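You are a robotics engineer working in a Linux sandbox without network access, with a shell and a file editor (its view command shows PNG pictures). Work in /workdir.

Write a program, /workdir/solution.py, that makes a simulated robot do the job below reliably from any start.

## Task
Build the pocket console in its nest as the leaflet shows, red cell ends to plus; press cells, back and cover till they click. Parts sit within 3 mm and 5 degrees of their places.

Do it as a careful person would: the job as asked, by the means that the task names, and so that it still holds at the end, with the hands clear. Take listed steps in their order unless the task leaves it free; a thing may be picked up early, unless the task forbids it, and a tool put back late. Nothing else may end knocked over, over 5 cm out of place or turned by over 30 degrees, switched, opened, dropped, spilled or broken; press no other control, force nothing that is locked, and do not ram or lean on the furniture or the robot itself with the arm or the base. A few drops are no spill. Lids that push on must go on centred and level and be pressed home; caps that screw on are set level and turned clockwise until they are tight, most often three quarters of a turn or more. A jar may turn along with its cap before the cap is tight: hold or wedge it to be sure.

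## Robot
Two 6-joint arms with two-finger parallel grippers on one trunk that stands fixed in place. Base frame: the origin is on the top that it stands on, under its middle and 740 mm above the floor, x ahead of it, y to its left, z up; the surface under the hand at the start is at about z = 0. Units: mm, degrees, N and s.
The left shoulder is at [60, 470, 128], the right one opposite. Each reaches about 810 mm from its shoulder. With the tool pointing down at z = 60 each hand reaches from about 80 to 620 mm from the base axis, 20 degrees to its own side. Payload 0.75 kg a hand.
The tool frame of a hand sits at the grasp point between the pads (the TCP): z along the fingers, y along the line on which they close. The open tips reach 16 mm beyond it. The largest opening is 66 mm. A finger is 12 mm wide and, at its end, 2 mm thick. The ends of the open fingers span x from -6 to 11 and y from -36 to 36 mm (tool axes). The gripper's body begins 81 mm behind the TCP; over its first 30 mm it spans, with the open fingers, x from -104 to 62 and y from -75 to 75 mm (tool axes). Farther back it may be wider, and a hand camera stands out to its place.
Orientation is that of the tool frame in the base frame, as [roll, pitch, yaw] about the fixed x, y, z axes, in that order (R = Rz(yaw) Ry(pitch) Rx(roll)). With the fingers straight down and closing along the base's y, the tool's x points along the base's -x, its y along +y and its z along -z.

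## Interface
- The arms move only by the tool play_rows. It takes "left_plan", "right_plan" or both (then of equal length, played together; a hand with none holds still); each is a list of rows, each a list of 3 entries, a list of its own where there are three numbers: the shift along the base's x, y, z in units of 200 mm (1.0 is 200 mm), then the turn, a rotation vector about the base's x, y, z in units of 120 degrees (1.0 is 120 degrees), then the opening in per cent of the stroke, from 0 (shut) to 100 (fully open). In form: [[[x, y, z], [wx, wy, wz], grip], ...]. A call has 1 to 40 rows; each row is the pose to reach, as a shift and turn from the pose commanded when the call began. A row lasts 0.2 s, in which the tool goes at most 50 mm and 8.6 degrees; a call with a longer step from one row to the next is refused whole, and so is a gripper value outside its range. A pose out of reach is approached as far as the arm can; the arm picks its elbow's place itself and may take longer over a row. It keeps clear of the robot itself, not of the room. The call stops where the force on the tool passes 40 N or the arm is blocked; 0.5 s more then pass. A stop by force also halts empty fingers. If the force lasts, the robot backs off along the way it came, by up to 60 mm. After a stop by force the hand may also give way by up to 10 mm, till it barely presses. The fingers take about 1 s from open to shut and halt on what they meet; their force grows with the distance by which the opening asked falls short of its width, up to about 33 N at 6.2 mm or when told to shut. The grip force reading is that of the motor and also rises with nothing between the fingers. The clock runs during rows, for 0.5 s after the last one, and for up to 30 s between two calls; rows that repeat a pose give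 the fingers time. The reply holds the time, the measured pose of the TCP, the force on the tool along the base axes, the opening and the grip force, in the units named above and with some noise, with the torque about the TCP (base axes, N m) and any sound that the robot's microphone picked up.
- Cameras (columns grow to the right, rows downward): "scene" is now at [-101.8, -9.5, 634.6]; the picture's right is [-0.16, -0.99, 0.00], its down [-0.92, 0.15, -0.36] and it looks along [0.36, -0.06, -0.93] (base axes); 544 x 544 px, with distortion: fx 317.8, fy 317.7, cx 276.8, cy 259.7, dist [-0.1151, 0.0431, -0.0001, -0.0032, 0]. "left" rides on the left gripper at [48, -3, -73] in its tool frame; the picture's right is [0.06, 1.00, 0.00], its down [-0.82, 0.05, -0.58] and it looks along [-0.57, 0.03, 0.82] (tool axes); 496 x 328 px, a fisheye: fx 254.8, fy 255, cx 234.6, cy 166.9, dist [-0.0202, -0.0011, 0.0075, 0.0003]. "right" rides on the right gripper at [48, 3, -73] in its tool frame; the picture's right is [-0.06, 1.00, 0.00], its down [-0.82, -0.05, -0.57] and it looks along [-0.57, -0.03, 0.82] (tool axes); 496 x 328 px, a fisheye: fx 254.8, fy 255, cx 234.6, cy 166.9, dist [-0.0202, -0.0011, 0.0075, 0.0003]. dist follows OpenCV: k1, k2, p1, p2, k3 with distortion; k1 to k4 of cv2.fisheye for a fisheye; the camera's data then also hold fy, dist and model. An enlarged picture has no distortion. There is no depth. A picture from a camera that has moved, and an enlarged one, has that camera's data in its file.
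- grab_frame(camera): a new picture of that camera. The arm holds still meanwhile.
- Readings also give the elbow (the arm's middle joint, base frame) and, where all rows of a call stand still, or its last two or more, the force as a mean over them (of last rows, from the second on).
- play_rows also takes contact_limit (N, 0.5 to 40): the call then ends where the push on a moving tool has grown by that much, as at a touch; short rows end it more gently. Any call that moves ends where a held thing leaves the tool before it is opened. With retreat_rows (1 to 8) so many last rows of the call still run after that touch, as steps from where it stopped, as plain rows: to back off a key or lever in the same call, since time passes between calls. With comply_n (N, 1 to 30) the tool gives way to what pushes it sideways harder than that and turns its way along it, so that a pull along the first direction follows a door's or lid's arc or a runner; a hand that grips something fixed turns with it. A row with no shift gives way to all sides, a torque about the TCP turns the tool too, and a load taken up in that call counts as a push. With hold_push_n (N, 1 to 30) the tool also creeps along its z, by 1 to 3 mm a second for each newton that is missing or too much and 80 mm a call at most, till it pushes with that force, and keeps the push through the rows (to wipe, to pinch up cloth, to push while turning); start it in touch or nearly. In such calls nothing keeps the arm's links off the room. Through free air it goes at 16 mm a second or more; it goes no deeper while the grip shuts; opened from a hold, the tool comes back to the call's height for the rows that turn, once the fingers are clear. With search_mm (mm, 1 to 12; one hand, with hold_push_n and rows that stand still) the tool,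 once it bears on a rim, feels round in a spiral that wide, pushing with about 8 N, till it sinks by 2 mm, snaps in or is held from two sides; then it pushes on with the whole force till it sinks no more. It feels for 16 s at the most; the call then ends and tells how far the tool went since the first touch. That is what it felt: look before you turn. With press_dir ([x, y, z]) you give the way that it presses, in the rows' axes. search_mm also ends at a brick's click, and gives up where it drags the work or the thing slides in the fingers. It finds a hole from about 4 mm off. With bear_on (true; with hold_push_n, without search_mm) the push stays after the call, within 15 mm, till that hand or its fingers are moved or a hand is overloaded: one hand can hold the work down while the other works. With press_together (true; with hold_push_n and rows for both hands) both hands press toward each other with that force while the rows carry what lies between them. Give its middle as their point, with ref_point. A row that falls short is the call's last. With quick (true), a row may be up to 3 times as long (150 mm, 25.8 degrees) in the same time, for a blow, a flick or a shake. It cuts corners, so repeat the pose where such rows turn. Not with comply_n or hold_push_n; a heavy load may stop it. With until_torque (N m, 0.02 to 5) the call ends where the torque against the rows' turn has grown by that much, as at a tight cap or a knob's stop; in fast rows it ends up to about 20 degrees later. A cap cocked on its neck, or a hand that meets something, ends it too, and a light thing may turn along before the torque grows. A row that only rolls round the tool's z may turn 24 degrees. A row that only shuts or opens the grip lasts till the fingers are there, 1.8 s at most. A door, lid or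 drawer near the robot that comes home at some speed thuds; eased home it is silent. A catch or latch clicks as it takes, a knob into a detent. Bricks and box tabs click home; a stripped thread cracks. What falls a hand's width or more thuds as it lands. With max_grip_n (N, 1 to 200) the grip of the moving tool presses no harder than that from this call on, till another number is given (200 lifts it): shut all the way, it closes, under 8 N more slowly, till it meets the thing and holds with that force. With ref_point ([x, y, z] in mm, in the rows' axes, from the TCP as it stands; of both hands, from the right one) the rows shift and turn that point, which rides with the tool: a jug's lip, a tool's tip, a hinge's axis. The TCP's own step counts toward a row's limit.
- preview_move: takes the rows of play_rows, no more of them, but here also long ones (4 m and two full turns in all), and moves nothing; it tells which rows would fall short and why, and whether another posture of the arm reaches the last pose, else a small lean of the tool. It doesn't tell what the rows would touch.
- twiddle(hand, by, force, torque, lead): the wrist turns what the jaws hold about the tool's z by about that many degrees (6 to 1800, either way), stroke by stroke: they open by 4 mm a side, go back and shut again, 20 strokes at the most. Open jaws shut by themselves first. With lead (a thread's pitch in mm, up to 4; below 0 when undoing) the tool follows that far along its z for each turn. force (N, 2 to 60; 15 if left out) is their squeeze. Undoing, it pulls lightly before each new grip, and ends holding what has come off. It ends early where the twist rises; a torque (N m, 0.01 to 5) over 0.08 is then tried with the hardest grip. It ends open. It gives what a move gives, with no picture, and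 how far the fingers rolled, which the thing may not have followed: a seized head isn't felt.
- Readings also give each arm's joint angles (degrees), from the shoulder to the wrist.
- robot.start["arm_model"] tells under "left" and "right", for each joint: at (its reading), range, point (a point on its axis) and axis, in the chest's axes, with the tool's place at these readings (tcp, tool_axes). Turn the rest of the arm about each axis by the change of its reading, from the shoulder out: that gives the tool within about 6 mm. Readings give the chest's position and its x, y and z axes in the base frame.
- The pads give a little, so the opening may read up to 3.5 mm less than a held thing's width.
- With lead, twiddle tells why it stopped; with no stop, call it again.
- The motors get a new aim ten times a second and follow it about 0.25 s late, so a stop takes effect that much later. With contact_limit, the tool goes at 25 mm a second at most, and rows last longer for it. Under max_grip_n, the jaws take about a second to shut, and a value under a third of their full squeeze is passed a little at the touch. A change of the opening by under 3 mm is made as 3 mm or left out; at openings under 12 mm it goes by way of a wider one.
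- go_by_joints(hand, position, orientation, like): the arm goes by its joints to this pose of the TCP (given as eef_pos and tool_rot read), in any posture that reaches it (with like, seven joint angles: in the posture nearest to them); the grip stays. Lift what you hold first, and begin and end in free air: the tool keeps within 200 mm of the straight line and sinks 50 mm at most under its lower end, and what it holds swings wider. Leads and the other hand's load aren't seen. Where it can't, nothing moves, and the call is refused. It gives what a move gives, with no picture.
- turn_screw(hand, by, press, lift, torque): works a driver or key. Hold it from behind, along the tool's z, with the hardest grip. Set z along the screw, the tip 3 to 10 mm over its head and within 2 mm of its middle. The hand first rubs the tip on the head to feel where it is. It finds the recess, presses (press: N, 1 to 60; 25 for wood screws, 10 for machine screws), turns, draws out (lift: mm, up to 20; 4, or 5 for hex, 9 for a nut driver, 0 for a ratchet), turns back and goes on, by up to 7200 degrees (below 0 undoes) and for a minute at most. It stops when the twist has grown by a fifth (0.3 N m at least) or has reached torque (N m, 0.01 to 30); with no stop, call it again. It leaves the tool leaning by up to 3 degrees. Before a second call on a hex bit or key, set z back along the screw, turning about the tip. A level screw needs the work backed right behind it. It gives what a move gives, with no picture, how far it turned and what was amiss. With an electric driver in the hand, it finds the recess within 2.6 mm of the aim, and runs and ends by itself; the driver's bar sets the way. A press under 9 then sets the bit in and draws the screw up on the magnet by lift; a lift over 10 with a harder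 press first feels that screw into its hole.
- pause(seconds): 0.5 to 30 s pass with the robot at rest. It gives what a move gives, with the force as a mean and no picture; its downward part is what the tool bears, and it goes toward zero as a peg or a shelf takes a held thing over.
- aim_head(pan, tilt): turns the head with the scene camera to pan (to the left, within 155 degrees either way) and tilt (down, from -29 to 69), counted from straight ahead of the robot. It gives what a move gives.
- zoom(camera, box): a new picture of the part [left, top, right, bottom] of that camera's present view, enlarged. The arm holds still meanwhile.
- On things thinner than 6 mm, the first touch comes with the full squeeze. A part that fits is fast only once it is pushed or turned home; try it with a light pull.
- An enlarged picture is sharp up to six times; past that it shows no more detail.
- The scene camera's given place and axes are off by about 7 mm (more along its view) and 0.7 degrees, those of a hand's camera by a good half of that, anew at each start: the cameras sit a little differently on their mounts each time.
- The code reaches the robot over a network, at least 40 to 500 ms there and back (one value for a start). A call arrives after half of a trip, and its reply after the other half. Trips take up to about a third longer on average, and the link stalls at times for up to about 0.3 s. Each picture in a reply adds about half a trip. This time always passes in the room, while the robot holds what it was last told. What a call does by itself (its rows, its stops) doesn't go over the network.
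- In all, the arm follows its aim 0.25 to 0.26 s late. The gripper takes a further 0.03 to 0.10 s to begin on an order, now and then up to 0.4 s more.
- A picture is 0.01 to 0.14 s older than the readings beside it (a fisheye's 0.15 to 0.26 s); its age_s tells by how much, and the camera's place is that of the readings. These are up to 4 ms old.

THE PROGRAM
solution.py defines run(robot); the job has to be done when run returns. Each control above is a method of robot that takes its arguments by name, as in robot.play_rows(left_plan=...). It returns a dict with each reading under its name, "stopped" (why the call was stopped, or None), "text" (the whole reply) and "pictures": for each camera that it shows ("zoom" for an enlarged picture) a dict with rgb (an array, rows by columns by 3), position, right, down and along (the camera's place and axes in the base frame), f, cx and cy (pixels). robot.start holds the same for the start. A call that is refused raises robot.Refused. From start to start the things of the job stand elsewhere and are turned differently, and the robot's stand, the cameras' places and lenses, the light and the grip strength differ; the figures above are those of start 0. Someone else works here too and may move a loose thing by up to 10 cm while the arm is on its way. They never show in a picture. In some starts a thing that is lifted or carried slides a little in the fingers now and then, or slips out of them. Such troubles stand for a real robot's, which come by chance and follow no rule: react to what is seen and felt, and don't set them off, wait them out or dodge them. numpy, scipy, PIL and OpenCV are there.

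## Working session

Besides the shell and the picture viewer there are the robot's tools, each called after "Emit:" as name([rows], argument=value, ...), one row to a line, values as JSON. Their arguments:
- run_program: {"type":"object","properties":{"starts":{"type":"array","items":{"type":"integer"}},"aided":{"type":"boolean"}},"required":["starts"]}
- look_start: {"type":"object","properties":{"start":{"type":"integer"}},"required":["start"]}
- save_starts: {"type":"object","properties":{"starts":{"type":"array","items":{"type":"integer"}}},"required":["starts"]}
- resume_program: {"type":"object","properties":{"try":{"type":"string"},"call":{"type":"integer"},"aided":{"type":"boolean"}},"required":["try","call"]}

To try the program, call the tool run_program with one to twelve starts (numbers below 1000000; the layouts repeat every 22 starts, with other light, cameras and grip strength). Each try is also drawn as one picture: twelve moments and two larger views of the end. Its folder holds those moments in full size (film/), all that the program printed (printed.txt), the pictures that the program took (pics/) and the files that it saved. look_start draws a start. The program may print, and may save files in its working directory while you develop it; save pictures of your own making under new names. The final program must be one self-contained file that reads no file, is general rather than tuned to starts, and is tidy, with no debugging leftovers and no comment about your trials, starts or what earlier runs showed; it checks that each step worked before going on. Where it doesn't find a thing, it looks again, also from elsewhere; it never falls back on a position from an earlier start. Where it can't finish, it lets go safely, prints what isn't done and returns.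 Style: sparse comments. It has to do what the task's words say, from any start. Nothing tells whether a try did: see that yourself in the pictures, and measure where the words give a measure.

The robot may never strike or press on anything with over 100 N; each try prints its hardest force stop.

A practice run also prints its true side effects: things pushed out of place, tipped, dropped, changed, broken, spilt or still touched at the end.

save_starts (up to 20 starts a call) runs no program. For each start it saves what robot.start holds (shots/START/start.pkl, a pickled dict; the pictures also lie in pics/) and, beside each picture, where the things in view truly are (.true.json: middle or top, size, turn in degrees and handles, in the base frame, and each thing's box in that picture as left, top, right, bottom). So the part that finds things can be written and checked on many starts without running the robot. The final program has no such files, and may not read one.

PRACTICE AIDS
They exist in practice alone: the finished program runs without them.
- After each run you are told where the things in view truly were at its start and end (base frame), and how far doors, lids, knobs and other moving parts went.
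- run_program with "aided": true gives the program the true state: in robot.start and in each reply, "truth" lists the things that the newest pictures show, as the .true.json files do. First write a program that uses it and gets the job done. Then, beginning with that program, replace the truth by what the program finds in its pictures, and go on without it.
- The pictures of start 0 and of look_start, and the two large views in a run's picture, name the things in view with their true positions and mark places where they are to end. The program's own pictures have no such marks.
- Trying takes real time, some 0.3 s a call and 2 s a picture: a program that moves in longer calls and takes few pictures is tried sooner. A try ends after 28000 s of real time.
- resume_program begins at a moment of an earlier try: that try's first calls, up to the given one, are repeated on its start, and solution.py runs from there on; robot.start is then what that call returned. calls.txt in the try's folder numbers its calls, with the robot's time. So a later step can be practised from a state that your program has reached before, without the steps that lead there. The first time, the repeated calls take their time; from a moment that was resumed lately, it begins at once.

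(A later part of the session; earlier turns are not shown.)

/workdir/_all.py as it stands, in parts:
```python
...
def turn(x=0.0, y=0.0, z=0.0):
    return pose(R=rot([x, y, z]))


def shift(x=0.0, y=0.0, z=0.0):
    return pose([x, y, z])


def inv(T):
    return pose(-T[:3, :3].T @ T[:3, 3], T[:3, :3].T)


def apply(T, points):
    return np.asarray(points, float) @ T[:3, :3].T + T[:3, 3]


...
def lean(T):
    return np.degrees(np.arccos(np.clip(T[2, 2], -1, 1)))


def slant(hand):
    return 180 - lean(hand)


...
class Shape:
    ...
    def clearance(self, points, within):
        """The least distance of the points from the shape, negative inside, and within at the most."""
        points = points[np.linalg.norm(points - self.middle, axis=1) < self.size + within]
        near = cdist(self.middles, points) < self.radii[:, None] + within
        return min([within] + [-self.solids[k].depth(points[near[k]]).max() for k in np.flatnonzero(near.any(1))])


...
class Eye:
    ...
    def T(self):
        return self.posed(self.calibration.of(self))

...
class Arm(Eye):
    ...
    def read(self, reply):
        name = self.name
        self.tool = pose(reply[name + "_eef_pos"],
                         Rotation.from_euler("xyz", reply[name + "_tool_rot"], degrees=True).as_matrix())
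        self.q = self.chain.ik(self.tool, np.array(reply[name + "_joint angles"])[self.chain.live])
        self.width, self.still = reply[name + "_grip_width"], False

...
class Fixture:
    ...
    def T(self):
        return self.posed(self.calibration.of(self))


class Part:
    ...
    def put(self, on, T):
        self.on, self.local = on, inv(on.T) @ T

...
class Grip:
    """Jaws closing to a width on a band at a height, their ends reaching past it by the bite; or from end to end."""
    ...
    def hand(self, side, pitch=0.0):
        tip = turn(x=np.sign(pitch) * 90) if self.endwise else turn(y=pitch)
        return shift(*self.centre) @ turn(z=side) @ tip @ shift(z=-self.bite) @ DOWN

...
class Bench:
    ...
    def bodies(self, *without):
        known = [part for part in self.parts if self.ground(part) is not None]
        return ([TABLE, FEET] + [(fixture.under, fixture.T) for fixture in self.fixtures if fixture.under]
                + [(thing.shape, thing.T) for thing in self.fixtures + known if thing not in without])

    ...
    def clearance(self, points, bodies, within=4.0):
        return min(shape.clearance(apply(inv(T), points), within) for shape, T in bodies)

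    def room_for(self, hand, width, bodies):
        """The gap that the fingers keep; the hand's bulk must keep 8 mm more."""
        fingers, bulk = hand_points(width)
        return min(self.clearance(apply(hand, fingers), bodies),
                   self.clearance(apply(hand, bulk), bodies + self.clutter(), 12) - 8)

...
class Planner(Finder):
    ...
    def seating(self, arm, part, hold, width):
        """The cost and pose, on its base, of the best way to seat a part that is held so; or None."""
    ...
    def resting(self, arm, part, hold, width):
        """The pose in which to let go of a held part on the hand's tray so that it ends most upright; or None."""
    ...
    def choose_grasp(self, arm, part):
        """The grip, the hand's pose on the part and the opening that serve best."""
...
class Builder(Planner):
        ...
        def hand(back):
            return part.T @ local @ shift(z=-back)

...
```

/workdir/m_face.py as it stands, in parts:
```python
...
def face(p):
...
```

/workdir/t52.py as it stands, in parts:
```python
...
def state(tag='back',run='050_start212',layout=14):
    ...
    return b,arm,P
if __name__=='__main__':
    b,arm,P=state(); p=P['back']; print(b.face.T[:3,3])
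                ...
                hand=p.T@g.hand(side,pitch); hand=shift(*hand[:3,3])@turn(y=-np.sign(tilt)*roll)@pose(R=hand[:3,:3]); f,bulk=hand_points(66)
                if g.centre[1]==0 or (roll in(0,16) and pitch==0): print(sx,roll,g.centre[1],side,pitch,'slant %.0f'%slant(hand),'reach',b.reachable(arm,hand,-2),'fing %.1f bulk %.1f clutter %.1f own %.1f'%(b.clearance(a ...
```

```bash
cd /workdir && cat src/i_plan.py src/j_job.py | cut -c1-130 | head -330
```

```text
# ---------------------------------------------------------------- handling

def cramp(room):
    """A cost that rises as the fingers' room shrinks."""
    return 4.0 / (min(room, 3.0) + 1.2) - 0.95


class Planner(Finder):
    def reachable(self, arm, hand, leeway=10.0, width=66):
        readings = [arm.solve(T) for T in (hand, hand @ shift(z=-25))]
        return all(q is not None and arm.leeway(q, width) > leeway for q in readings)

    def swing(self, arm, hand, width=66):
        """A small cost for a hand that is tilted, turned far, or close to the arm's foot or its upper arm."""
        q = arm.solve(hand)
        return (0.02 * slant(hand) + 0.002 * abs(q[5]) + 0.01 * max(0.0, abs(q[5]) - 140)
                + 0.012 * max(0.0, 16 - arm.leeway(q, width)) ** 2 + 0.03 * max(0.0, q[2] - 158) ** 2)

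    def seating(self, arm, part, hold, width):
        """The cost and pose, on its base, of the best way to seat a part that is held so; or None."""
        best, bodies = None, self.bodies(part)
        if abs(hold[0, 3]) > 25 or part.pitch and abs(np.degrees(np.arcsin(hold[0, 2])) - part.pitch) > 7:
            return None
        for spin in np.arange(0, 360, 15 if part.axis == 2 else 360 / part.turns):
            seat = part.seat @ turn(z=spin)
            hand = shift(z=0.5 + part.drop) @ part.base.T @ seat @ inv(hold)
            if slant(hand) < 29 and self.reachable(arm, hand):
                tight, wide = (self.room_for(hand, round(width) + spare, bodies) for spare in (3, 7))
                cost = self.swing(arm, hand) + cramp(max(tight, -1)) + 0.3 * cramp(max(wide, -0.5))
                if tight > -0.3 and (best is None or cost < best[0]):
                    best = cost, seat
        return best

    def floor_room(self, part, tray):
        """A function that tells how much room a part would have at a spot on a tray's floor."""
        raised = [(shape, T) for shape, T in self.bodies(part)[2:] if shape is not tray.shape]
        raised.append((Shape([solid for solid in tray.shape.solids if solid.middle[2] > 4]), tray.T))
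        rings = np.vstack([circle(0, 0, r, 4 + int(r)) for r in np.arange(part.shape.size + 1, 0, -4)])
        patch = np.c_[rings, np.full(len(rings), 3.0)]
        return lambda spot: self.clearance(patch + spot, raised, 8.0)

    def ledges(self, tray, room):
        """Points on the upper edges of a tray's walls and stands with free floor before them, and the way to it."""
        found, bounds = [], tray.shape.solids[0].high[:, :2].max(0)
        for solid in tray.shape.solids:
            if 9 < solid.high[0, 2] < 11:
                for a, b in zip(solid.high, np.roll(solid.high, -1, 0)):
                    out, count = unit(np.cross(b - a, [0, 0, 1])), int(np.linalg.norm(b - a) / 15)
                    out *= np.sign(out @ (a - solid.middle))
                    for point in np.linspace(a, b, 2 * count + 1)[1::2]:
                        floor = np.r_[(point + 14 * out)[:2], 4]
                        if np.all(np.abs(floor[:2]) < bounds) and room(apply(tray.T, floor)) > 2:
                            found.append((apply(tray.T, point), tray.T[:3, :3] @ out))
        return found

    def propped(self, R, point, out):
        """The speaker's pose, on its side, with the magnet's end on a ledge; let go of, it topples onto its face."""
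        R = turn(z=np.degrees(np.arctan2(-out[1], -out[0]) - np.arctan2(R[1, 2], R[0, 2]))) @ R
        axis = R[:3, 2]
        end = 8 * axis + 6 * unit(axis * axis[2] - [0, 0, 1])
        return shift(*point - 1.7 * out - end + [0, 0, 1.7 * max(0.0, axis[2])]) @ R

    def resting(self, arm, part, hold, width):
        """The pose in which to let go of a held part on the hand's tray so that it ends most upright; or None."""
        bodies, tray = self.bodies(part), arm.tray
        if part.home is not None and part.tray is tray:
            home = part.like(tray.T @ part.home, part.T)
            if slant(home @ inv(hold)) < 50 and self.reachable(arm, home @ inv(hold)):
                return home
        room = self.floor_room(part, tray)
        spots = sorted(apply(tray.T, lattice([0, 0, 4.0], (72, 72), 6.0).reshape(-1, 3)),
                       key=lambda spot: 0.02 * np.linalg.norm(spot - tray.T[:3, 3] - [20, 40, 0]) - room(spot))[:3]
        lacking = rotvec(pose(R=between(hold[:3, 2], [0, 0, -1.0])))
        for allowed in (50, 44, 38, 30, 20, 10, 0):
            R = DOWN @ pose(R=rot(unit(lacking) * min(np.linalg.norm(lacking), allowed)) @ hold[:3, :3])
            if part.name == "speaker" and 62 < lean(R) < 125:
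                poses = [self.propped(R, *ledge) for ledge in self.ledges(tray, room)]
            else:
                low = [*apply(R, part.shape.middle)[:2], apply(R, part.points)[:, 2].min()]
                poses = [shift(*spot) @ turn(z=yaw) @ shift(*np.negative(low)) @ R for spot in spots for yaw in YAWS]
            options = []
            for T in poses:
                hand = T @ inv(hold)
                if self.reachable(arm, hand):
                    gaps = self.room_for(hand, round(width) + 4, bodies)
                    if gaps > 0.3:
                        options.append((self.swing(arm, hand) + cramp(gaps), T))
            if options:
                return min(options, key=lambda option: option[0])[1]
        return None

    def prospect(self, arm, part, hold, width):
        """What a hold will cost once the part is lifted, and whether the part has to be laid down again."""
        seating = self.seating(arm, part, hold, width)
        if seating or lean(part.T) < 60:
            return (seating[0], False) if seating else (0.0, True)
        rest = self.resting(arm, part, hold, width)
        tilt = 180 if rest is None else lean(rest)
        return 0.06 * tilt + 2 * (tilt > 33), True

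    def grasps(self, part):
        """Ways to take hold of a part, by the least that they can cost; askew or off the middle is a last resort."""
        options = []
        variants = [(1.5 * bool(skew or aside) + 0.05 * abs(skew) + 0.3 * abs(aside), turn(z=skew) @ shift(aside))
                    for skew in (0, -12, 12, -24, 24) for aside in (0, -2.5, 2.5)]
        for rank, grip in enumerate(part.grips):
            for pitch in grip.pitches():
                fingers = apply(grip.hand(grip.sides[0], pitch), hand_points(grip.width + 1.0)[0])
                if part.shape.clearance(fingers, 1.0) < 0:
                    continue
                amiss = abs(pitch - part.pitch)
                detours = ((amiss > (5 if part.pitch else 27)) + 0.6 * (abs(pitch) > 62) + 0.6 * (abs(pitch) > 92)
                           + grip.endwise + (grip.centre[1] != 0))
                for side in grip.sides:
                    local = grip.hand(side, pitch)
                    tilt = slant(part.T @ local)
                    if tilt < 52:
                        least = 0.3 * rank + 0.03 * amiss + 0.02 * tilt + 4 * detours
                        options += [(least + extra, detours, grip, side, pitch, local @ V) for extra, V in variants]
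        return sorted(options, key=lambda option: option[0])

    def choose_grasp(self, arm, part):
        """The grip, the hand's pose on the part and the opening that serve best."""
        bodies, prospects, best = self.bodies(part), {}, None
        for least, detours, grip, side, pitch, local in self.grasps(part):
            if best and least + 0.4 > best[0]:
                break
            hand, width = part.T @ local, round(grip.width)
            if not self.reachable(arm, hand, -2, arm.opening):
                continue
            room, spare = max((self.room_for(hand, width + spare, bodies) * spare / 8, spare) for spare in (8, 4))
            if room < -0.8 or part.shape.clearance(apply(local, hand_points(width + spare)[0]), 1.0) < 1:
                continue
            key = grip, pitch, side if part.axis != 2 else 0
            if key not in prospects:
                prospects[key] = self.prospect(arm, part, inv(grip.hand(side, pitch)), grip.width)
            later, detour = prospects[key]
            cost = least + self.swing(arm, hand, arm.opening) - 0.02 * slant(hand) + cramp(room)
            cost += later + 4 * (detour and not detours) + 8 * (room < -0.3)
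            cost += 3 * self.hidden(part.middle, part, arm, hand @ shift(z=-24))
            cost += sum(np.linalg.norm(gap(hand, other)) < 20 for other in part.misses)
            if (best is None or cost < best[0]) and self.way(arm, hand @ shift(z=-24), hand):
                best = cost, grip, local, width + spare
        if best is None:
            raise Trouble(f"there is no way to take hold of the {part.name}")
        return best[1:]


# ---------------------------------------------------------------- the job

TRIES, FLUSH = 12, 1.8


class Builder(Planner):
    @property
    def clicked(self):
        return self.robot.clicks > 0

    def pick(self, arm, part):
        def hand(back):
            return part.T @ local @ shift(z=-back)

        part.known = False
        by_foot = np.linalg.norm((part.middle - arm.base)[:2]) < 160  # the robot lets narrow jaws come nearer to it
        if by_foot:
            self.park(arm)
        arm.set_opening(max(grip.width for grip in part.grips) + 8 if by_foot else 66)
        grip, local, opening = self.choose_grasp(arm, part)
        arm.opening = min(arm.opening, opening + 14 * (self.room_for(hand(24), opening + 14, self.bodies(part)) > 2))
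        self.travel(arm, hand(24))
        self.glance(arm, part.middle)
        part.misses.append(hand(0))
        found = self.measure(self.close_up(arm, part), part, (6, 6, 0.25, 1, 1, 6))
        if found is None:
            raise Trouble(f"the {part.name} is not where it was")
        part.put(part.on, found)
        arm.opening = min(66, opening)
        arm.move(hand(13))
        arm.align(hand(0), 1.0)
        arm.creep(hand(6), (0.6, 1.5), 5.0)
        left = arm.guide(hand(0), pace=2.0)
        if left > min(len(part.misses), 3):  # where there is no room for a full bite, a shallower one has to do
            raise Trouble(f"the fingers did not get round the {part.name}")
        if left < -0.9:
            arm.creep(hand(0), (0.8, 0.7), tries=4)
        arm.squeeze = part.squeeze
        arm.set_opening(0)
        if not -4 < arm.width - grip.width < 2:
            arm.set_opening(opening)
            raise Trouble(f"the {part.name} was not gripped")
        on, start = part.on, arm.T
        part.put(arm, part.T)
        part.local[1, 3] -= apply(part.local, grip.centre)[1]
        part.misses.pop()
        arm.load, arm.span, arm.hold = part, grip.width, part.local
        self.look_in_hand(arm)
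        arm.guide(shift(z=5) @ arm.T, 5, 2.5)
        if isinstance(on, Part) and not self.stays(arm, on):
            arm.guide(start, 5)
            self.let_go(arm, on)
            part.pressed = 0
            raise Trouble(f"the {part.name} is wedged in the {on.name}")
        arm.move(shift(z=17) @ arm.T)

    def stays(self, arm, part):
        found = self.measure(self.close_up(arm, part), part, (1.5, 1.5, 1.5, 2, 2, 1))
        return found is not None and np.linalg.norm(gap(part.T, found)[:3]) < 2

    def look_in_hand(self, arm):
        """Measures the load; it is taken to sit as deep in the fingers as before, unless it has clearly slid."""
        part, axes = arm.load, arm.T[:3, :3]
        if arm.width < arm.span - 4.5:
            raise Trouble(f"the {part.name} has slipped out")
        view, centre = self.close_up(arm, part), shift(*part.shape.middle)
        free = self.measure(view, part, (3, 0.6, 3, 3, 12, 6), None, axes)
        if free is None:
            return False
        part.put(arm, free)
        slid = gap(arm.hold @ centre, part.local @ centre)
        if abs(slid[2]) > (2.6 if part.axis == 1 else 1.3) or abs(slid[4]) > 7:
            arm.hold = part.local
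        firm = self.measure(view, part, (3, 0.4, 0.2, 2, 2, 6), arm.T @ arm.hold, axes)
        part.put(arm, free if firm is None else firm)
        return True

    def let_go(self, arm, on):
        part, arm.load = arm.load, None
        part.put(on, part.T)
        bodies, span = self.bodies(part), round(arm.span)
        spares = (spare for spare in (12, 9, 7, 5) if self.room_for(arm.T, span + spare, bodies) > 0.3)
        arm.set_opening(span + next(spares, 3))
        arm.creep(arm.T @ shift(z=-7), (1.0, 2.5), 2.0, 8)
        arm.move(arm.T @ shift(z=-18))

    def set_down(self, arm):
        part = arm.load
        for _ in range(2):
            rest = self.resting(arm, part, part.local, arm.span)
            if rest is None:
                raise Trouble(f"there is no place to lay the {part.name} down")
            self.travel(arm, shift(z=16) @ rest @ inv(part.local))
            if self.glance(arm, rest[:3, 3]):
                break
            self.look_round()
        else:
            raise Trouble(f"the {arm.tray.name} is not made out")
        arm.move(shift(z=7) @ rest @ inv(part.local))
        arm.guide(rest @ inv(part.local), 1.0, 2.0)
        self.let_go(arm, arm.tray)

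    def sight_base(self, arm, part):
        base = part.base
        seen = self.glance(arm, apply(base.T, part.seat[:3, 3]))
        if isinstance(base, Part):
            found = self.measure(self.close_up(arm, base), base, (1.5, 1.5, 0.3, 0.5, 0.5, 1))
            seen = found is not None
            if seen:
                base.put(base.on, found)
        if not seen:
            raise Trouble(f"the {base.name} is not made out")

    def unload(self, arm):
        """Takes the push off a held part, lest its catch take short of home; if it has taken, pushes the part home."""
        eased = not self.clicked
        if eased:
            arm.push(1.5 * UP)
        if self.clicked:
            arm.push(-(2.5 + 1.5 * eased) * UP)
            arm.push(4 * UP)

    def seat(self, arm, seat):
        """Lowers the held part into its seat and lets go of it."""
        def hand(up):
            return shift(z=up) @ part.base.T @ seat @ inv(part.local)

        part = arm.load
        large, rim = part.shape.size > 60, part.entry
        for side in (-55, 55) if large else (0,):
            self.travel(arm, shift(side) @ hand(rim + 14))
            self.sight_base(arm, part)
        self.look_in_hand(arm)
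        self.travel(arm, hand(rim + 7))
        for peck in range(7):
            aside = turn(z=137 * peck) @ [0.5 * (peck > 1), 0, 0, 1]
            arm.align(hand(0), min(1.0, 20 / part.shape.size))
            arm.creep(hand(rim + 3), (0.7, 1.0))
            if part.name != "board":  # it hides the whole face
                self.sight_base(arm, part)
            if not self.look_in_hand(arm):
                raise Trouble(f"the {part.name} is not made out in the hand")
            arm.align(hand(0), min(1.5, 30 / part.shape.size))
            arm.creep(shift(*aside[:3]) @ hand(rim + 2), (0.25, 0.8))
            left = part.drop + arm.guide(shift(*aside[:3]) @ hand(part.drop), rim - 0.8 - part.drop)
            if left < np.clip(rim - 2, 1.2, 2.5) + part.drop / 2 + part.proud:
                if part.presses:
                    self.unload(arm)
                return self.let_go(arm, part.base)
            arm.guide(hand(max(left, rim) + 2.5), max(left, rim) + 2.5, 2.0)
        raise Trouble(f"the {part.name} does not go into its seat")

    def inspect(self, arm, part):
        """Looks at a part's seat from two sides; tells how far the part is off to the side and how high it stands."""
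        middle, views = apply(part.base.T @ part.seat, part.shape.middle), []
        arm.opening, lengthwise = 66, part.axis == 1 or part.shaky
        for slant in (10, 40):
            now = heading(arm.T @ DOWN)
            order = sorted(YAWS, key=lambda yaw: (lengthwise and abs(yaw) != 90, abs(wrap(yaw - now))))
            self.view_from(arm, middle, 105 + 1.3 * part.shape.size, order, slant)
            self.glance(arm, middle)
            views.append(arm.picture(middle, part.shape.size + 8))
        goal, centre = part.base.T @ part.seat, shift(*part.shape.middle)
        seated, spread = part.like(goal, part.T), (3, 3, 3, 6, 6, 0.1 if part.pitch else 6)
        guesses = [part.T, seated] + [nudge(seated @ centre, np.r_[0, 0, 1.5, 0, tilt, 0]) @ inv(centre)
                                      for tilt in (0, *part.tilts)]
        found = max((fit(views, part.shape, T, self.around(part), 2.0, spread, slack=0.1) for T in guesses),
                    key=lambda f: f.evidence)
        part.known = found.score > GOOD - 0.1
        if not part.known:
            return np.inf, np.inf
        part.put(part.base, part.like(found.T, part.T))
        miss = gap(goal @ centre, part.like(found.T, goal) @ centre)
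        return np.linalg.norm(miss[:2]), max(miss[2], np.linalg.norm(miss[3:]) * max(1.0, part.shape.size / 40) / 3)

    def press(self, arm, part):
        """Presses on a part with the fingertips, harder till it clicks, a little toward its low end and its seat."""
        part.pressed += 1
        aside = gap(part.T, part.base.T @ part.seat)[:2]
        way = np.r_[np.clip(4 * part.T[:2, 2] + 0.3 * (aside - np.clip(aside, -0.6, 0.6)), -0.4, 0.4), -1]
```

```bash
cd /workdir && cat src/i_plan.py src/j_job.py | cut -c1-130 | tail -n +331; sed -n 1,72p src/g_bench.py
```

```text
        for grip in part.presses:
            hands = [part.T @ grip.hand(side) for side in grip.sides]
            hand = min(hands, key=lambda T: self.swing(arm, T) if self.reachable(arm, T, -2) else np.inf)
            arm.opening = grip.width
            self.travel(arm, shift(z=10) @ hand)
            arm.creep(shift(z=2.5) @ hand, (0.6, 1.0))
            arm.guide(shift(z=-part.proud - 1) @ hand, 8)
            spot = arm.T
            with suppress(Trouble):  # the robot's own stop on force ends the hardest press
                for count in range(12):
                    last = count > 1 and self.clicked
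                    if np.linalg.norm(arm.left(spot)[:2]) < 3:
                        arm.push(way)
                    if last:
                        break
            arm.move(shift(z=20) @ arm.T)
            if arm.lost:
                arm.regain()
            if self.clicked:
                return

    def rise(self, arm):
        """Takes a hand up from its work by the first way that the robot's own body leaves open."""
        outward = unit((arm.T[:3, 3] - arm.base) * [1, 1, 0])
        ends = [] if arm.load else [arm.above(arm.T @ shift(z=-12), 15)]
        for end in ends + [arm.above(shift(*out * outward) @ arm.T, 25) for out in (0, 10, 25)]:
            with suppress(NoWay):
                if arm.can_follow(arm.route([end])):
                    break
        arm.move(end)

    def recover(self):
        """Gets the hand that was at work clear after a mishap, and lays down what it still holds."""
        arm, part = self.busy, self.busy.load
        if not part and arm.opening == 0:
            arm.opening = min(66, round(arm.width) + 6)
        arm.send([arm.command] * 3)
        if part and arm.width < arm.span - 4.5:
            arm.load, middle = None, part.middle
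            fall = middle[2] - self.level(middle, part) - part.shape.middle[2]
            part.put(self.nearest(middle), shift(z=-fall) @ part.T)
        if arm.T[2, 3] < 90:
            self.rise(arm)
        arm.regain()
        if arm.load:
            self.set_down(arm)

    def attempt(self, part):
        """Takes a part a step nearer to being fitted; tells whether it is."""
        def placed():
            return aside < (3.0 if part.presses else 2.0) and high < FLUSH + part.proud

        if not part.known:
            self.locate(part)
        arm = self.arm_for(part, part.middle)
        self.take_turn(arm)
        near = np.linalg.norm(gap(part.base.T @ part.seat, part.T)[:3]) < 7
        aside, high = self.inspect(arm, part) if near else (np.inf, np.inf)
        if not (near and part.presses):
            self.robot.clicks = 0
        if part.known and not self.clicked and (part.pressed > 2 or not placed()):
            self.pick(arm, part)
            seating = self.look_in_hand(arm) and self.seating(arm, part, part.local, arm.span)
            if not seating:
                self.set_down(arm)
                return False
            part.pressed = self.robot.clicks = 0
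            self.seat(arm, seating[1])
            aside, high = self.inspect(arm, part)
        if not part.presses:
            return placed()
        if part.known and (high > FLUSH - 0.3 if self.clicked else placed()):
            self.press(arm, part)
            aside, high = self.inspect(arm, part)
        return self.clicked and max(aside, high) < 3.3 + (part.pressed > 1)

    def fit_in(self, part):
        reason, upset, tries = f"the {part.name} does not stay in its seat", False, 0
        while tries < TRIES:
            tries += 1 if part.on else 3
            try:
                if upset:
                    self.recover()
                    self.look_round()
                upset = False
                if self.attempt(part):
                    return
            except (Trouble, self.robot.Refused) as trouble:
                reason, upset = str(trouble), True
        raise Trouble(reason)

    def take_stock(self):
        self.park(self.left)
        self.park(self.right)
        for fixture in (self.face, self.keys, self.boards):
            for pan in (self.head.pan, 20, -20, 0):
                self.head.aim(pan)
                if self.find_fixture(fixture):
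                    break
            else:
                raise Trouble(f"the {fixture.name} was not found")
        for part in reversed(self.parts):
            if not part.known:
                with suppress(Trouble):
                    self.locate(part)

    def absorb(self, *parts):
        """From now on these parts count as one piece with the face."""
        poses = {part: inv(self.face.T) @ part.T for part in parts}
        self.face.shape = Shape(self.face.shape.solids
                                + [solid.moved(T) for part, T in poses.items() for solid in part.shape.solids])
        for part in self.parts:
            if part in poses:
                part.on = None
            elif part.base in poses:
                part.base, part.seat = self.face, poses[part.base] @ part.seat

    def finish(self, part):
        if part.name == "board":
            for other in self.parts:
                if other.shaky:
                    self.fit_in(other)
        self.robot.clicks = 0
        self.fit_in(part)
        if part.name == "near cell":
            self.absorb(part.base, *[cell for cell in self.parts if cell.base is part.base])
        if part.name == "back":
            part.local = nudge(part.seat, gap(part.seat, part.like(part.local, part.seat)) * [1, 1, 0, 0, 0, 1])
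            self.absorb(part)

    def withdraw(self):
        """Frees the hands and takes them out of the way."""
        arm = self.busy
        for _ in range(3):
            with suppress(Trouble, self.robot.Refused):
                if arm.load or arm.T[2, 3] < 90:
                    self.recover()
                self.park(self.left)
                return self.park(self.right)
        with suppress(Trouble, self.robot.Refused):
            if arm.load:
                arm.guide(shift(z=-arm.T[2, 3]) @ arm.T, pace=3.0)
                self.let_go(arm, self.nearest(arm.load.middle))


def run(robot):
    builder = Builder(Listener(robot))
    todo = list(builder.parts)
    try:
        builder.take_stock()
        while todo:
            builder.finish(todo[0])
            todo.pop(0)
    except (Trouble, robot.Refused) as trouble:
        print(f"Stopped because {trouble}. Not fitted: {', '.join(part.name for part in todo)}.")
    builder.withdraw()


# ---------------------------------------------------------------- the things on the bench

class Fixture:
    """A tray, or the face in its nest; the calibration keeps its place."""

    def __init__(self, name, calibration, shape, under=None):
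        self.name, self.calibration, self.shape, self.under = name, calibration, shape, under

    @staticmethod
    def posed(place):
        return shift(*place[:3]) @ turn(z=place[3])

    @property
    def T(self):
        return self.posed(self.calibration.of(self))


class Part:
    """A loose part; it is on a fixture, another part or a hand, or on nothing while its place is unknown.

    It goes from its home on a tray to its seat on a base, and meets that seat's rim at the entry height.
    turns is the order of its symmetry about z, and axis the one that it is round about, if any.
    pitch is the hand's lean at which its camera sees enough of the part.
    drop is the last bit that it slides in by itself, and proud how high it may stand till it is pressed home.
    tilts are other ways in which it can lie in its seat; a shaky part can topple there till the board is over it.
    """

    def __init__(self, name, shape, tray, home, base, seat, entry, grips, presses=(), turns=1, axis=None, pitch=0,
                 squeeze=24.0, drop=0.0, proud=0.0, tilts=(), shaky=False):
        self.name, self.shape, self.tray, self.base, self.seat, self.entry = name, shape, tray, base, seat, entry
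        self.grips, self.presses, self.turns, self.axis, self.tilts = grips, presses, turns, axis, tilts
        self.pitch, self.squeeze, self.drop, self.proud, self.shaky = pitch, squeeze, drop, proud, shaky
        self.on, self.local = (None, None) if home is None else (tray, shift(*home))
        self.home, self.known, self.sought, self.pressed, self.misses = self.local, home is not None, 0, 0, []
        self.points = np.vstack([skin(solid, max(1.2, shape.size / 25)) for solid in shape.solids])

    @property
    def T(self):
        return self.on.T @ self.local

    @property
    def middle(self):
        return apply(self.T, self.shape.middle)

    def put(self, on, T):
        self.on, self.local = on, inv(on.T) @ T

    def like(self, T, other):
        """Of the poses that look the same as T, the one turned most like the other."""
        if self.axis is not None:
            return pose(T[:3, 3], between(other[:3, self.axis], T[:3, self.axis]) @ other[:3, :3])
        return max((T @ turn(z=360 * k / self.turns) for k in range(self.turns)),
                   key=lambda same: np.trace(same[:3, :3].T @ other[:3, :3]))


class Grip:
    """Jaws closing to a width on a band at a height, their ends reaching past it by the bite; or from end to end."""

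    def __init__(self, width, height, bite=0.0, sides=range(0, 360, 15), endwise=False, x=0.0, y=0.0):
        self.width, self.bite, self.sides, self.endwise, self.centre = width, bite, sides, endwise, (x, y, height)

    def hand(self, side, pitch=0.0):
        tip = turn(x=np.sign(pitch) * 90) if self.endwise else turn(y=pitch)
        return shift(*self.centre) @ turn(z=side) @ tip @ shift(z=-self.bite) @ DOWN

    def pitches(self):
        sizes = np.array([90] if self.endwise else [0, 10, 20, 26, 32, 38, 45, 60, 75, 90, 105, 120, 135, 142, 150])
        return np.unique([sizes, -sizes])
```

```bash
cd /workdir && ls runs/058_start251 runs/058_start234; grep -n -i "stop\|force" runs/058_start251/calls.txt | head; tail -5 runs/058_start234/calls.txt; cat runs/058_start234/printed.txt; cat exp/e21.py 2>/dev/null | head -60; cat build.sh; cat exp/p6.py
```

```text
runs/058_start234:
calls.txt
film
film.png
pics
printed.txt
solution.py

runs/058_start251:
calls.txt
film
film.png
pics
printed.txt
solution.py
1350 2087.1 s play_rows
1351 2087.3 s grab_frame
1352 2087.8 s zoom
1353 2118.2 s preview_move
1354 2122.3 s play_rows
Stopped because there is no way to take hold of the back. Not fitted: back, cover.
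# continue an earlier try: the first DONE parts are taken to be in their seats
def _run(robot):
    class R:
        def __getattr__(s,k): return getattr(robot,k)
    r=R(); r.start=dict(robot.start); r.start['pictures']={c:robot.grab_frame(camera=c)['pictures'][c] for c in ('scene','left','right')}
    b=Builder(Listener(r)); done,todo=b.parts[:DONE],b.parts[DONE:]
    for arm in (b.left,b.right):
        arm.send([shift(z=40)@arm.command]); arm.regain()
    for p in done: p.on,p.local,p.known=p.base,p.seat,True
    b.calibration.enter(b.face,[170,FACEY,0,0],[3,3,.7,1]); b.fixtures.append(b.face)
    N={p.name:p for p in done}
    if 'near cell' in N: b.absorb(N['board'],N['far cell'],N['near cell'])
    if 'back' in N:
        b.absorb(N['back']); c=todo[0]; c.put(b.face,shift(150,90,10)); c.known=False
    b.park(b.left); b.park(b.right)
    say('face',b.survey(b.head,b.face,[b.overview(b.face)]))
    for fx in (b.keys,b.boards): say('found',fx.name,b.find_fixture(fx))
    for p in todo[:1]: b.finish(p)
    b.withdraw()
#!/bin/sh
cat src/*.py exp/log.py exp/$1.py > ${2:-solution.py}


def probe(robot):
    def show(tag, r):
        t = robot.grab_frame(camera='left').get('truth') or []
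        print(tag, r['left_eef_pos'], r['left_ft_force'], r['left_grip_width'], r.get('heard'), r.get('stopped') and r['stopped'][:60], [(e['name'][8:12], e['centre'], e['foot_top_z'], e['tilt']) for e in t if e['name'] in ('console back', 'console face')])
    start = dict(robot.start)
    chest = pose(start["chest position"], Rotation.from_matrix(np.array(start["chest axes"]).T).as_matrix())
    arm = Arm.__new__(Arm); arm.robot, arm.name, arm.chain = robot, 'left', Chain(start['arm_model']['left'], chest)
    _read(arm, start); arm.command = arm.tool; arm.opening = 49
    def go(poses):
        for plan, arm.command in arm.batches(poses):
            r = robot.play_rows(max_grip_n=24, **plan); _read(arm, r)
        return r
    def push(sign, steps=(1., 2., 3.)):
        aim = arm.chain.ik(arm.command, arm.q)
        return go([arm.chain.fk(aim + arm.wind(f * np.array([0, 0, -sign]))) for f in steps])
    def grip(w):
        arm.opening = w
        return go([arm.command] * 3)
    print('start', start['left_eef_pos'], start['left_ft_force'], start.get('heard'))
    rs = [push(SIZE) for k in range(N)]
    for r in rs: print('push', r['left_eef_pos'], r['left_ft_force'], r.get('heard'))
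    show('pushed', rs[-1])
    if PULL:
        for k in range(N + 1): r = push(-SIZE)
        z = arm.tool[2, 3]
        show('up', go([shift(z=8) @ arm.command] * 2))
        grip(66)
        for k in range(12):
            if arm.tool[2, 3] < z - 6: break
            r = go([shift(z=-3) @ arm.command] * 2)
        show('shut', grip(0))
        for k in range(PULL): show('pull', push(-1.5))


def run(robot):
    if robot.start['time'] > 1000:
        return probe(robot)
    class R:
        def __getattr__(s, k): return getattr(robot, k)
    r = R(); r.start = dict(robot.start); r.start['pictures'] = {c: robot.grab_frame(camera=c)['pictures'][c] for c in ('scene', 'left', 'right')}
    try:
        b = Builder(Listener(r)); b.take_stock()
        b.finish(b.parts[0])
    except Trouble as t: print('trouble', t)
    finally: dump()
```

```bash
cd /workdir && sed -n 133,310p src/g_bench.py; grep -n "def back_shape" -A22 src/e_models.py
```

```text
        self.fixtures, self.parts = [], parts_list(self.face, self.keys, self.boards)

    def bodies(self, *without):
        known = [part for part in self.parts if self.ground(part) is not None]
        return ([TABLE, FEET] + [(fixture.under, fixture.T) for fixture in self.fixtures if fixture.under]
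                + [(thing.shape, thing.T) for thing in self.fixtures + known if thing not in without])

    def clutter(self):
        return [POST, (CLUTTER, shift(*self.face.T[:3, 3]))] if self.face in self.fixtures else [POST]

    def ground(self, thing):
        """The fixture or hand that a thing rests on in the end."""
        while isinstance(thing, Part):
            thing = thing.on
        return thing if isinstance(thing, Arm) or thing in self.fixtures else None

    def nearest(self, point):
        return min(self.fixtures, key=lambda f: (f.under or f.shape).clearance(apply(inv(f.T), [point]), 400))

    def level(self, point, *without):
        """The height of what lies under a point."""
        return 200 - cast(self.bodies(*without), np.r_[point[:2], 200], np.array([[0, 0, -1.0]]))[0][0]

    def hidden(self, point, part, arm, hand):
        """Whether something other than the part stands between a point and the camera of a hand so placed."""
        eye = (hand @ arm.camera)[:3, 3]
        return cast(self.bodies(part), eye, unit([point - eye]))[0][0] < np.linalg.norm(point - eye) - 15

    def clearance(self, points, bodies, within=4.0):
        return min(shape.clearance(apply(inv(T), points), within) for shape, T in bodies)

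    def room_for(self, hand, width, bodies):
        """The gap that the fingers keep; the hand's bulk must keep 8 mm more."""
        fingers, bulk = hand_points(width)
        return min(self.clearance(apply(hand, fingers), bodies),
                   self.clearance(apply(hand, bulk), bodies + self.clutter(), 12) - 8)

    # ---- moving

    def skyline(self, arm, poses):
        """The height of the tallest thing along a way."""
        line = np.vstack([np.linspace(A[:2, 3], B[:2, 3], 20) for A, B in zip(poses, poses[1:])])
        reach, tops = 45 + (arm.load.shape.size if arm.load else 0), [13.0]
        for shape, P in self.bodies(arm.load)[2:]:
            near = cdist(apply(P, shape.middles)[:, :2], line).min(1) < shape.radii + reach
            tops += [apply(P, np.r_[s.low, s.high])[:, 2].max() for s, n in zip(shape.solids, near) if n]
        return max(tops)

    def way(self, arm, T, *onward):
        """Joint readings that lead to a pose low over whatever stands between, if one can go on from there."""
        load = [apply(arm.load.local, arm.load.points)] if arm.load else []
        points = np.vstack([*hand_points(round(arm.width)), *load])
        bend, aisle = shift(45) @ blend(arm.T, T, 0.5), [shift(215 - P[0, 3]) @ P for P in (arm.T, T)]
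        off_post = [shift(*60 * unit(P[:2, 3])) @ P for P in (arm.T, T)]
        vias = [], [bend], aisle[:1], aisle, off_post
        for floor, via in [*product((0, 70, 110, 160), vias), (110, [arm.stand_by])]:
            stops = [arm.T, *via, T]
            top = self.skyline(arm, stops)
            rises = [max(top + 8 - apply(P, points)[:, 2].min(), floor - P[2, 3]) for P in stops]
            stops = [arm.above(P, rise) if rise > 1 else P for P, rise in zip(stops, rises)]
            with suppress(NoWay):
                path = arm.route(stops[int(rises[0] <= 1):] + [T] * int(rises[-1] > 1))
                hands = [arm.posed(q=q) for q in [arm.q] + path]
                aloft = [P for P in hands if min(np.linalg.norm(np.delete(gap(P, end), 2)) for end in (arm.T, T)) > 12]
                rooms = [self.room_for(P, round(arm.width), [TABLE, FEET]) for P in hands]
                if (all(apply(P, points)[:, 2].min() > top + 4 for P in aloft)
                        and min(rooms) > min(rooms[0], rooms[-1], 2) - 1
                        and arm.can_follow(path + arm.route(onward, path[-1]))):
                    return path
        return None

    def travel(self, arm, T):
        path = self.way(arm, T)
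        if path is None:
            raise NoWay(f"the {arm.name} hand has no way to {np.round(T[:3, 3])}")
        arm.follow(path)
        if arm.lost:
            arm.regain()

    def park(self, arm):
        if np.linalg.norm(gap(arm.T, arm.stand_by)) > 30:
            self.travel(arm, arm.stand_by)

    def take_turn(self, arm):
        self.park(self.left if arm is self.right else self.right)
        self.busy = arm
        if not arm.calibrated:
            self.calibrate(arm)

    def view_from(self, arm, point, distance, yaws, slant):
        """Goes to the first of the vantages that is free and in easy reach, and tells its yaw."""
        bodies = self.bodies(arm.load)
        for further, steeper in ((0, 0), (30, 0), (60, 0), (0, 20), (30, 20), (30, 35), (100, 0), (60, 35)):
            for yaw in yaws:
                T = vantage(point, distance + further, yaw, min(slant + steeper, 65))
                q = arm.solve(T)
                if q is not None and arm.leeway(q) > 8 and self.room_for(T, round(arm.width), bodies) > 3.9:
                    with suppress(NoWay):
                        self.travel(arm, T)
                        return yaw
        raise NoWay(f"the {arm.name} hand has no view of {np.round(point)}")

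    # ---- fixtures

    def around(self, *without):
        bodies = self.bodies(*without)
        return lambda view: bodies + view.own

    def hunt(self, view, fixture, reach):
        """Fits a fixture that may be well off its expected place."""
        others, shape, best = self.around(fixture)(view), fixture.shape, Fit(fixture.T)
        sight, wide = unit(view.T[:3, 3] - fixture.T[:3, 3]), (20, 20, 20, 5, 5, 5)
        for depth in (0, 8, -8, 16, -16):
            T = slide(view, shape, shift(*depth * sight) @ fixture.T, others, reach, (-6, -3, 0, 3, 6))[0]
            for span in (6, 3):
                moved = [(s, T @ inv(fixture.T) @ P) for s, P in others[2:-len(view.own) or None]]
                found = fit([view], shape, T, moved + view.own + [(TABLE[0], T)], span, wide)
                T = found.T
            best = max(best, found, key=lambda f: f.score * min(1, f.count / 60))
        return best

    def survey(self, eye, fixture, views=None, centre=None):
        """Measures a fixture, and with it the eye's own errors; tells whether it was made out."""
        views = views or [eye.picture()]
        doubt, found = self.calibration.doubt(eye, fixture), Fit(fixture.T)
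        if doubt < 2:
            found = fit(views, fixture.shape, fixture.T, self.around(fixture), 1.5, (2, 2, 1.5, 1, 1, 1), centre=centre)
        if found.score < GOOD + 0.08:
            found = max(found, self.hunt(views[0], fixture, np.clip(3 * doubt, 10, 40)), key=lambda f: f.score)
        if found.score < GOOD or found.count < 40:
            return False
        if np.linalg.norm(gap(found.T, fixture.T)[:2]) > 2.5 + 4 * doubt:
            self.calibration.enter(fixture, self.calibration.of(fixture), [20, 20, 0.3, 10])
        self.calibration.observe(eye, fixture, found)
        return True

    def overview(self, fixture):
        return self.head.picture(fixture.T[:3, 3] + [0, 0, 10], 1.15 * fixture.shape.size + 25)

    def find_fixture(self, fixture):
        """Searches the head's picture for a fixture; tells whether it was found."""
        if fixture in self.fixtures:
            self.fixtures.remove(fixture)
        group = [(shape, np.eye(4)) for shape in (fixture.shape, fixture.under) if shape]
        group += [(part.shape, part.local) for part in self.parts if part.on is fixture]
        sheet = Sheet(self.head.picture(), self.bodies(), np.array([160, 0, 10.0]), (180, 430), 3.0)
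        self.fixtures.append(fixture)
        merit, yaw = sheet.merit(group, np.arange(-60, 61, 4))
        for spot in sheet.peaks(merit, fixture.shape.size, 3):
            self.calibration.enter(fixture, [*sheet.points[spot][:2], 0, yaw[spot]], [12, 12, 0.7, 3])
            if self.survey(self.head, fixture, [self.overview(fixture)]):
                return True
        return False

    def look_round(self):
        """Lets the head check that the fixtures stand where they are thought to."""
        self.park(self.left)
        self.park(self.right)
        for fixture in list(self.fixtures):
            place = self.calibration.of(fixture).copy()
            if not (self.survey(self.head, fixture, [self.overview(fixture)]) or self.find_fixture(fixture)):
                self.calibration.enter(fixture, place, [1.5, 1.5, 0.3, 1])  # something lies on it

    def calibrate(self, arm):
        inward = -np.sign(arm.base[1])
        self.park(arm)
        arm.find_fingers()
        for fixture, distance, yaw, slant in ((arm.tray, 220, 0, 20), (arm.tray, 190, 90 * inward, 40),
                                              (self.face, 180, 90 * inward, 15), (self.face, 170, 0, 30)):
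            for attempt in range(3):
                self.view_from(arm, fixture.T[:3, 3], distance + 25 * attempt, yaw + YAWS, slant)
                if self.survey(arm, fixture):
                    break
                if attempt:
                    self.look_round()
            else:
                raise Trouble(f"the {arm.name} hand could not measure the {fixture.name}")
        arm.calibrated = True
129:def back_shape():
130-    cuts = [slab(0, 0, 43, 52, 14.7, 16.6), slab(0, 0, 54.3, 140.3, -1, 14.8)]
131-    return Shape([slab(0, 0, 57.8, 143.8, 0, 16.6, PURPLE, holes=cuts)])
132-
133-
134-def cover_shape():
135-    return Shape([slab(0, 0, 46.4, 56.2, 3.5, 7, SLATE), slab(0, 0, 41.3, 49.8, 0.7, 3.5, SLATE),
136-                  slab(0, 0, 38, 48, 7, 8.2, SLATE, traced=False)])
137-
138-
139-@lru_cache(maxsize=None)
140-def jaws(width):
141-    """Both fingers in the hand's frame, whose origin lies between their ends."""
142-    solids = []
143-    for s in SIGNS:
144-        def cut(x0, x1, y0, y1):
145-            return [(x, s * (width / 2 + y)) for x, y in ((x0, y0), (x1, y0), (x1, y1), (x0, y1))]
146-        waist = cut(-19.3, 13.1, 3.95, 19.5)
147-        solids += [prism(waist, -40, 0, BLACK, cut(-5.04, 5.04, -0.13, 1.45)),
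148-                   prism(cut(-27, 18, 6.2, 24), -62, -40, BLACK, waist, traced=False),
149-                   prism(cut(10, 27, 6, 24), -68, -54, BLACK, cut(10, 25, 5.5, 23), traced=False)]
150-    shape = Shape(solids)
151-    outer = shape.edges[:, :2, 2].max(1) > -39
```

```bash
cd /workdir && sed -n '1085,1135p' runs/058_start234/calls.txt | paste - - - ; ls runs/058_start234/pics | tail -60 | paste - - - - - -; cat rebuild.py | head -50
```

```text
1085 1449.4 s play_rows	1086 1450.7 s play_rows	1087 1451.9 s play_rows
1088 1453.5 s play_rows	1089 1454.5 s play_rows	1090 1454.8 s grab_frame
1091 1456.3 s play_rows	1092 1457.5 s play_rows	1093 1458.7 s play_rows
1094 1460.0 s play_rows	1095 1461.8 s play_rows	1096 1462.8 s play_rows
1097 1463.8 s play_rows	1098 1464.1 s grab_frame	1099 1464.7 s preview_move
1100 1471.1 s play_rows	1101 1472.1 s play_rows	1102 1472.4 s grab_frame
1103 1473.0 s preview_move	1104 1476.4 s play_rows	1105 1477.8 s play_rows
1106 1478.1 s preview_move	1107 1479.9 s play_rows	1108 1480.9 s go_by_joints
1109 1481.3 s preview_move	1110 1485.3 s play_rows	1111 1485.6 s zoom
1112 1487.8 s zoom	1113 1488.2 s zoom	1114 1490.7 s play_rows
1115 1491.6 s preview_move	1116 1495.4 s play_rows	1117 1496.4 s play_rows
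1118 1496.7 s grab_frame	1119 1497.2 s zoom	1120 1497.9 s preview_move
1121 1501.3 s play_rows	1122 1502.2 s play_rows	1123 1502.5 s grab_frame
1124 1503.0 s zoom	1125 1503.7 s preview_move	1126 1507.2 s play_rows
1127 1508.2 s play_rows	1128 1509.2 s play_rows	1129 1509.6 s grab_frame
1130 1510.1 s zoom	1131 1541.6 s play_rows	1132 1542.7 s go_by_joints
1133 1543.0 s preview_move	1134 1547.0 s play_rows	1135 1547.3 s zoom
867_right.json	867_right.png	868_zoom.json	868_zoom.png	872_right.json	872_right.png
873_zoom.json	873_zoom.png	878_zoom.json	878_zoom.png	879_zoom.json	879_zoom.png
882_zoom.json	882_zoom.png	888_left.json	888_left.png	892_left.json	892_left.png
896_left.json	896_left.png	902_left.json	902_left.png	907_left.json	907_left.png
908_left.json	908_left.png	918_left.json	918_left.png	925_left.json	925_left.png
929_left.json	929_left.png	934_left.json	934_left.png	935_left.json	935_left.png
944_left.json	944_left.png	961_left.json	961_left.png	962_zoom.json	962_zoom.png
966_left.json	966_left.png	967_zoom.json	967_zoom.png	972_left.json	972_left.png
973_zoom.json	973_zoom.png	984_zoom.json	984_zoom.png	991_zoom.json	991_zoom.png
995_left.json	995_left.png	996_left.json	996_left.png	997_zoom.json	997_zoom.png
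exec(open('/workdir/dev2.py').read())
def rebuild(run,n,t=None,layout=0,load=None,name='right'):
    """A Builder in the state of view n of a logged try (robot always says yes)."""
    L=runlog(run); v=getview(L,n); st=start(layout)
    class R:
        start=st
        class Refused(Exception): pass
        def aim_head(s,**k): return {}
        def grab_frame(s,**k): return st
        def preview_move(s,**k): return {'text':''}
    b=Builder(Listener(R()))
    for f in (b.face,b.keys,b.boards):
        T=v.world[f.name]; b.calibration.enter(f,[*T[:3,3],np.degrees(np.arctan2(T[1,0],T[0,0]))],[1]*4); b.fixtures.append(f)
    P={p.name:p for p in b.parts}
    for k,T in v.world.items():
        if k in P: P[k].put(b.keys,T); P[k].known=True
    arm=getattr(b,name); Rd=[l for l in L['log'] if l['kind']=='read' and l['arm']==name and l['T'] is not None]
    from scipy.optimize import least_squares
    near=sorted([l for l in Rd if l['t']<=v.t],key=lambda l:v.t-l['t'])[:4]; sl=b.calibration.slots[arm]
    b.calibration.x[sl]=least_squares(lambda x:np.r_[np.concatenate([gap(arm.posed(x,l['q']),l['T']) for l in near]),.03*x],np.zeros(12)).x
    l=near[0]; arm.q,arm.width,arm.command=l['q'],l['w'],l['cmd']
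    if load: arm.load=P[load]; P[load].put(arm,v.world[load]); arm.span=l['w']+1
    if t: l=min(Rd,key=lambda l:abs(l['t']-t)); arm.q=l['q']
    return L,b,arm,P
```

```bash
cd /workdir && cat > t60.py <<'E'
exec(open('/workdir/t52.py').read().split("if __name__")[0])
import time
b,arm,P=state(); p=P['back']; print(b.face.T[:3,3], b.boards.T[:3,3])
extra=[Grip(45.9, 15.6, 2.5, (0,180), y=y) for y in (49,-49)]
base=list(p.grips)
for sx,tilt in ((49,43),(-49,-43),(49,35),(49,50)):
    p.put(b.face,b.face.T@shift(sx,-1,26)@turn(y=tilt)@shift(*-p.shape.middle))
    print('pose',sx,tilt,'sunk',b.clearance(apply(p.T,p.points),b.bodies(p)))
    for name,gs in (('old',base),('new',base+extra)):
        p.grips=gs; t=time.time()
        try:
            g,local,op=b.choose_grasp(arm,p); hand=p.T@local
            print(' ',name,g.width,g.centre,'slant %.0f'%slant(hand),np.round(hand[:3,3]),op,'room',b.room_for(hand,op,b.bodies(p)),'%.1fs'%(time.time()-t))
            hold=inv(local)
            print('   seating',b.seating(arm,p,hold,g.width) is not None)
            r=b.resting(arm,p,hold,g.width)
            if r is not None:
                h=r@inv(hold); print('   rest',np.round(r[:3,3]),'lean %.0f'%lean(r),'slant %.0f'%slant(h),'room',b.room_for(h,round(g.width)+4,b.bodies(p)))
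            else: print('   no rest')
        except Trouble as e: print(' ',name,e,'%.1fs'%(time.time()-t))
E
OMP_NUM_THREADS=1 timeout 500 python t60.py
```

```text
[170.86 -28.84  -0.07] [146.83 206.81  -0.16]
pose 49 43 sunk 0.1532169640808938
  old there is no way to take hold of the back 19.0s
  new there is no way to take hold of the back 29.0s
pose -49 -43 sunk 0.1532169640808938
  old there is no way to take hold of the back 14.7s
  new there is no way to take hold of the back 21.8s
pose 49 35 sunk -0.75
  old there is no way to take hold of the back 22.7s
  new there is no way to take hold of the back 32.2s
pose 49 50 sunk -1.540616273210528
  old there is no way to take hold of the back 7.0s
  new there is no way to take hold of the back 17.2s
```

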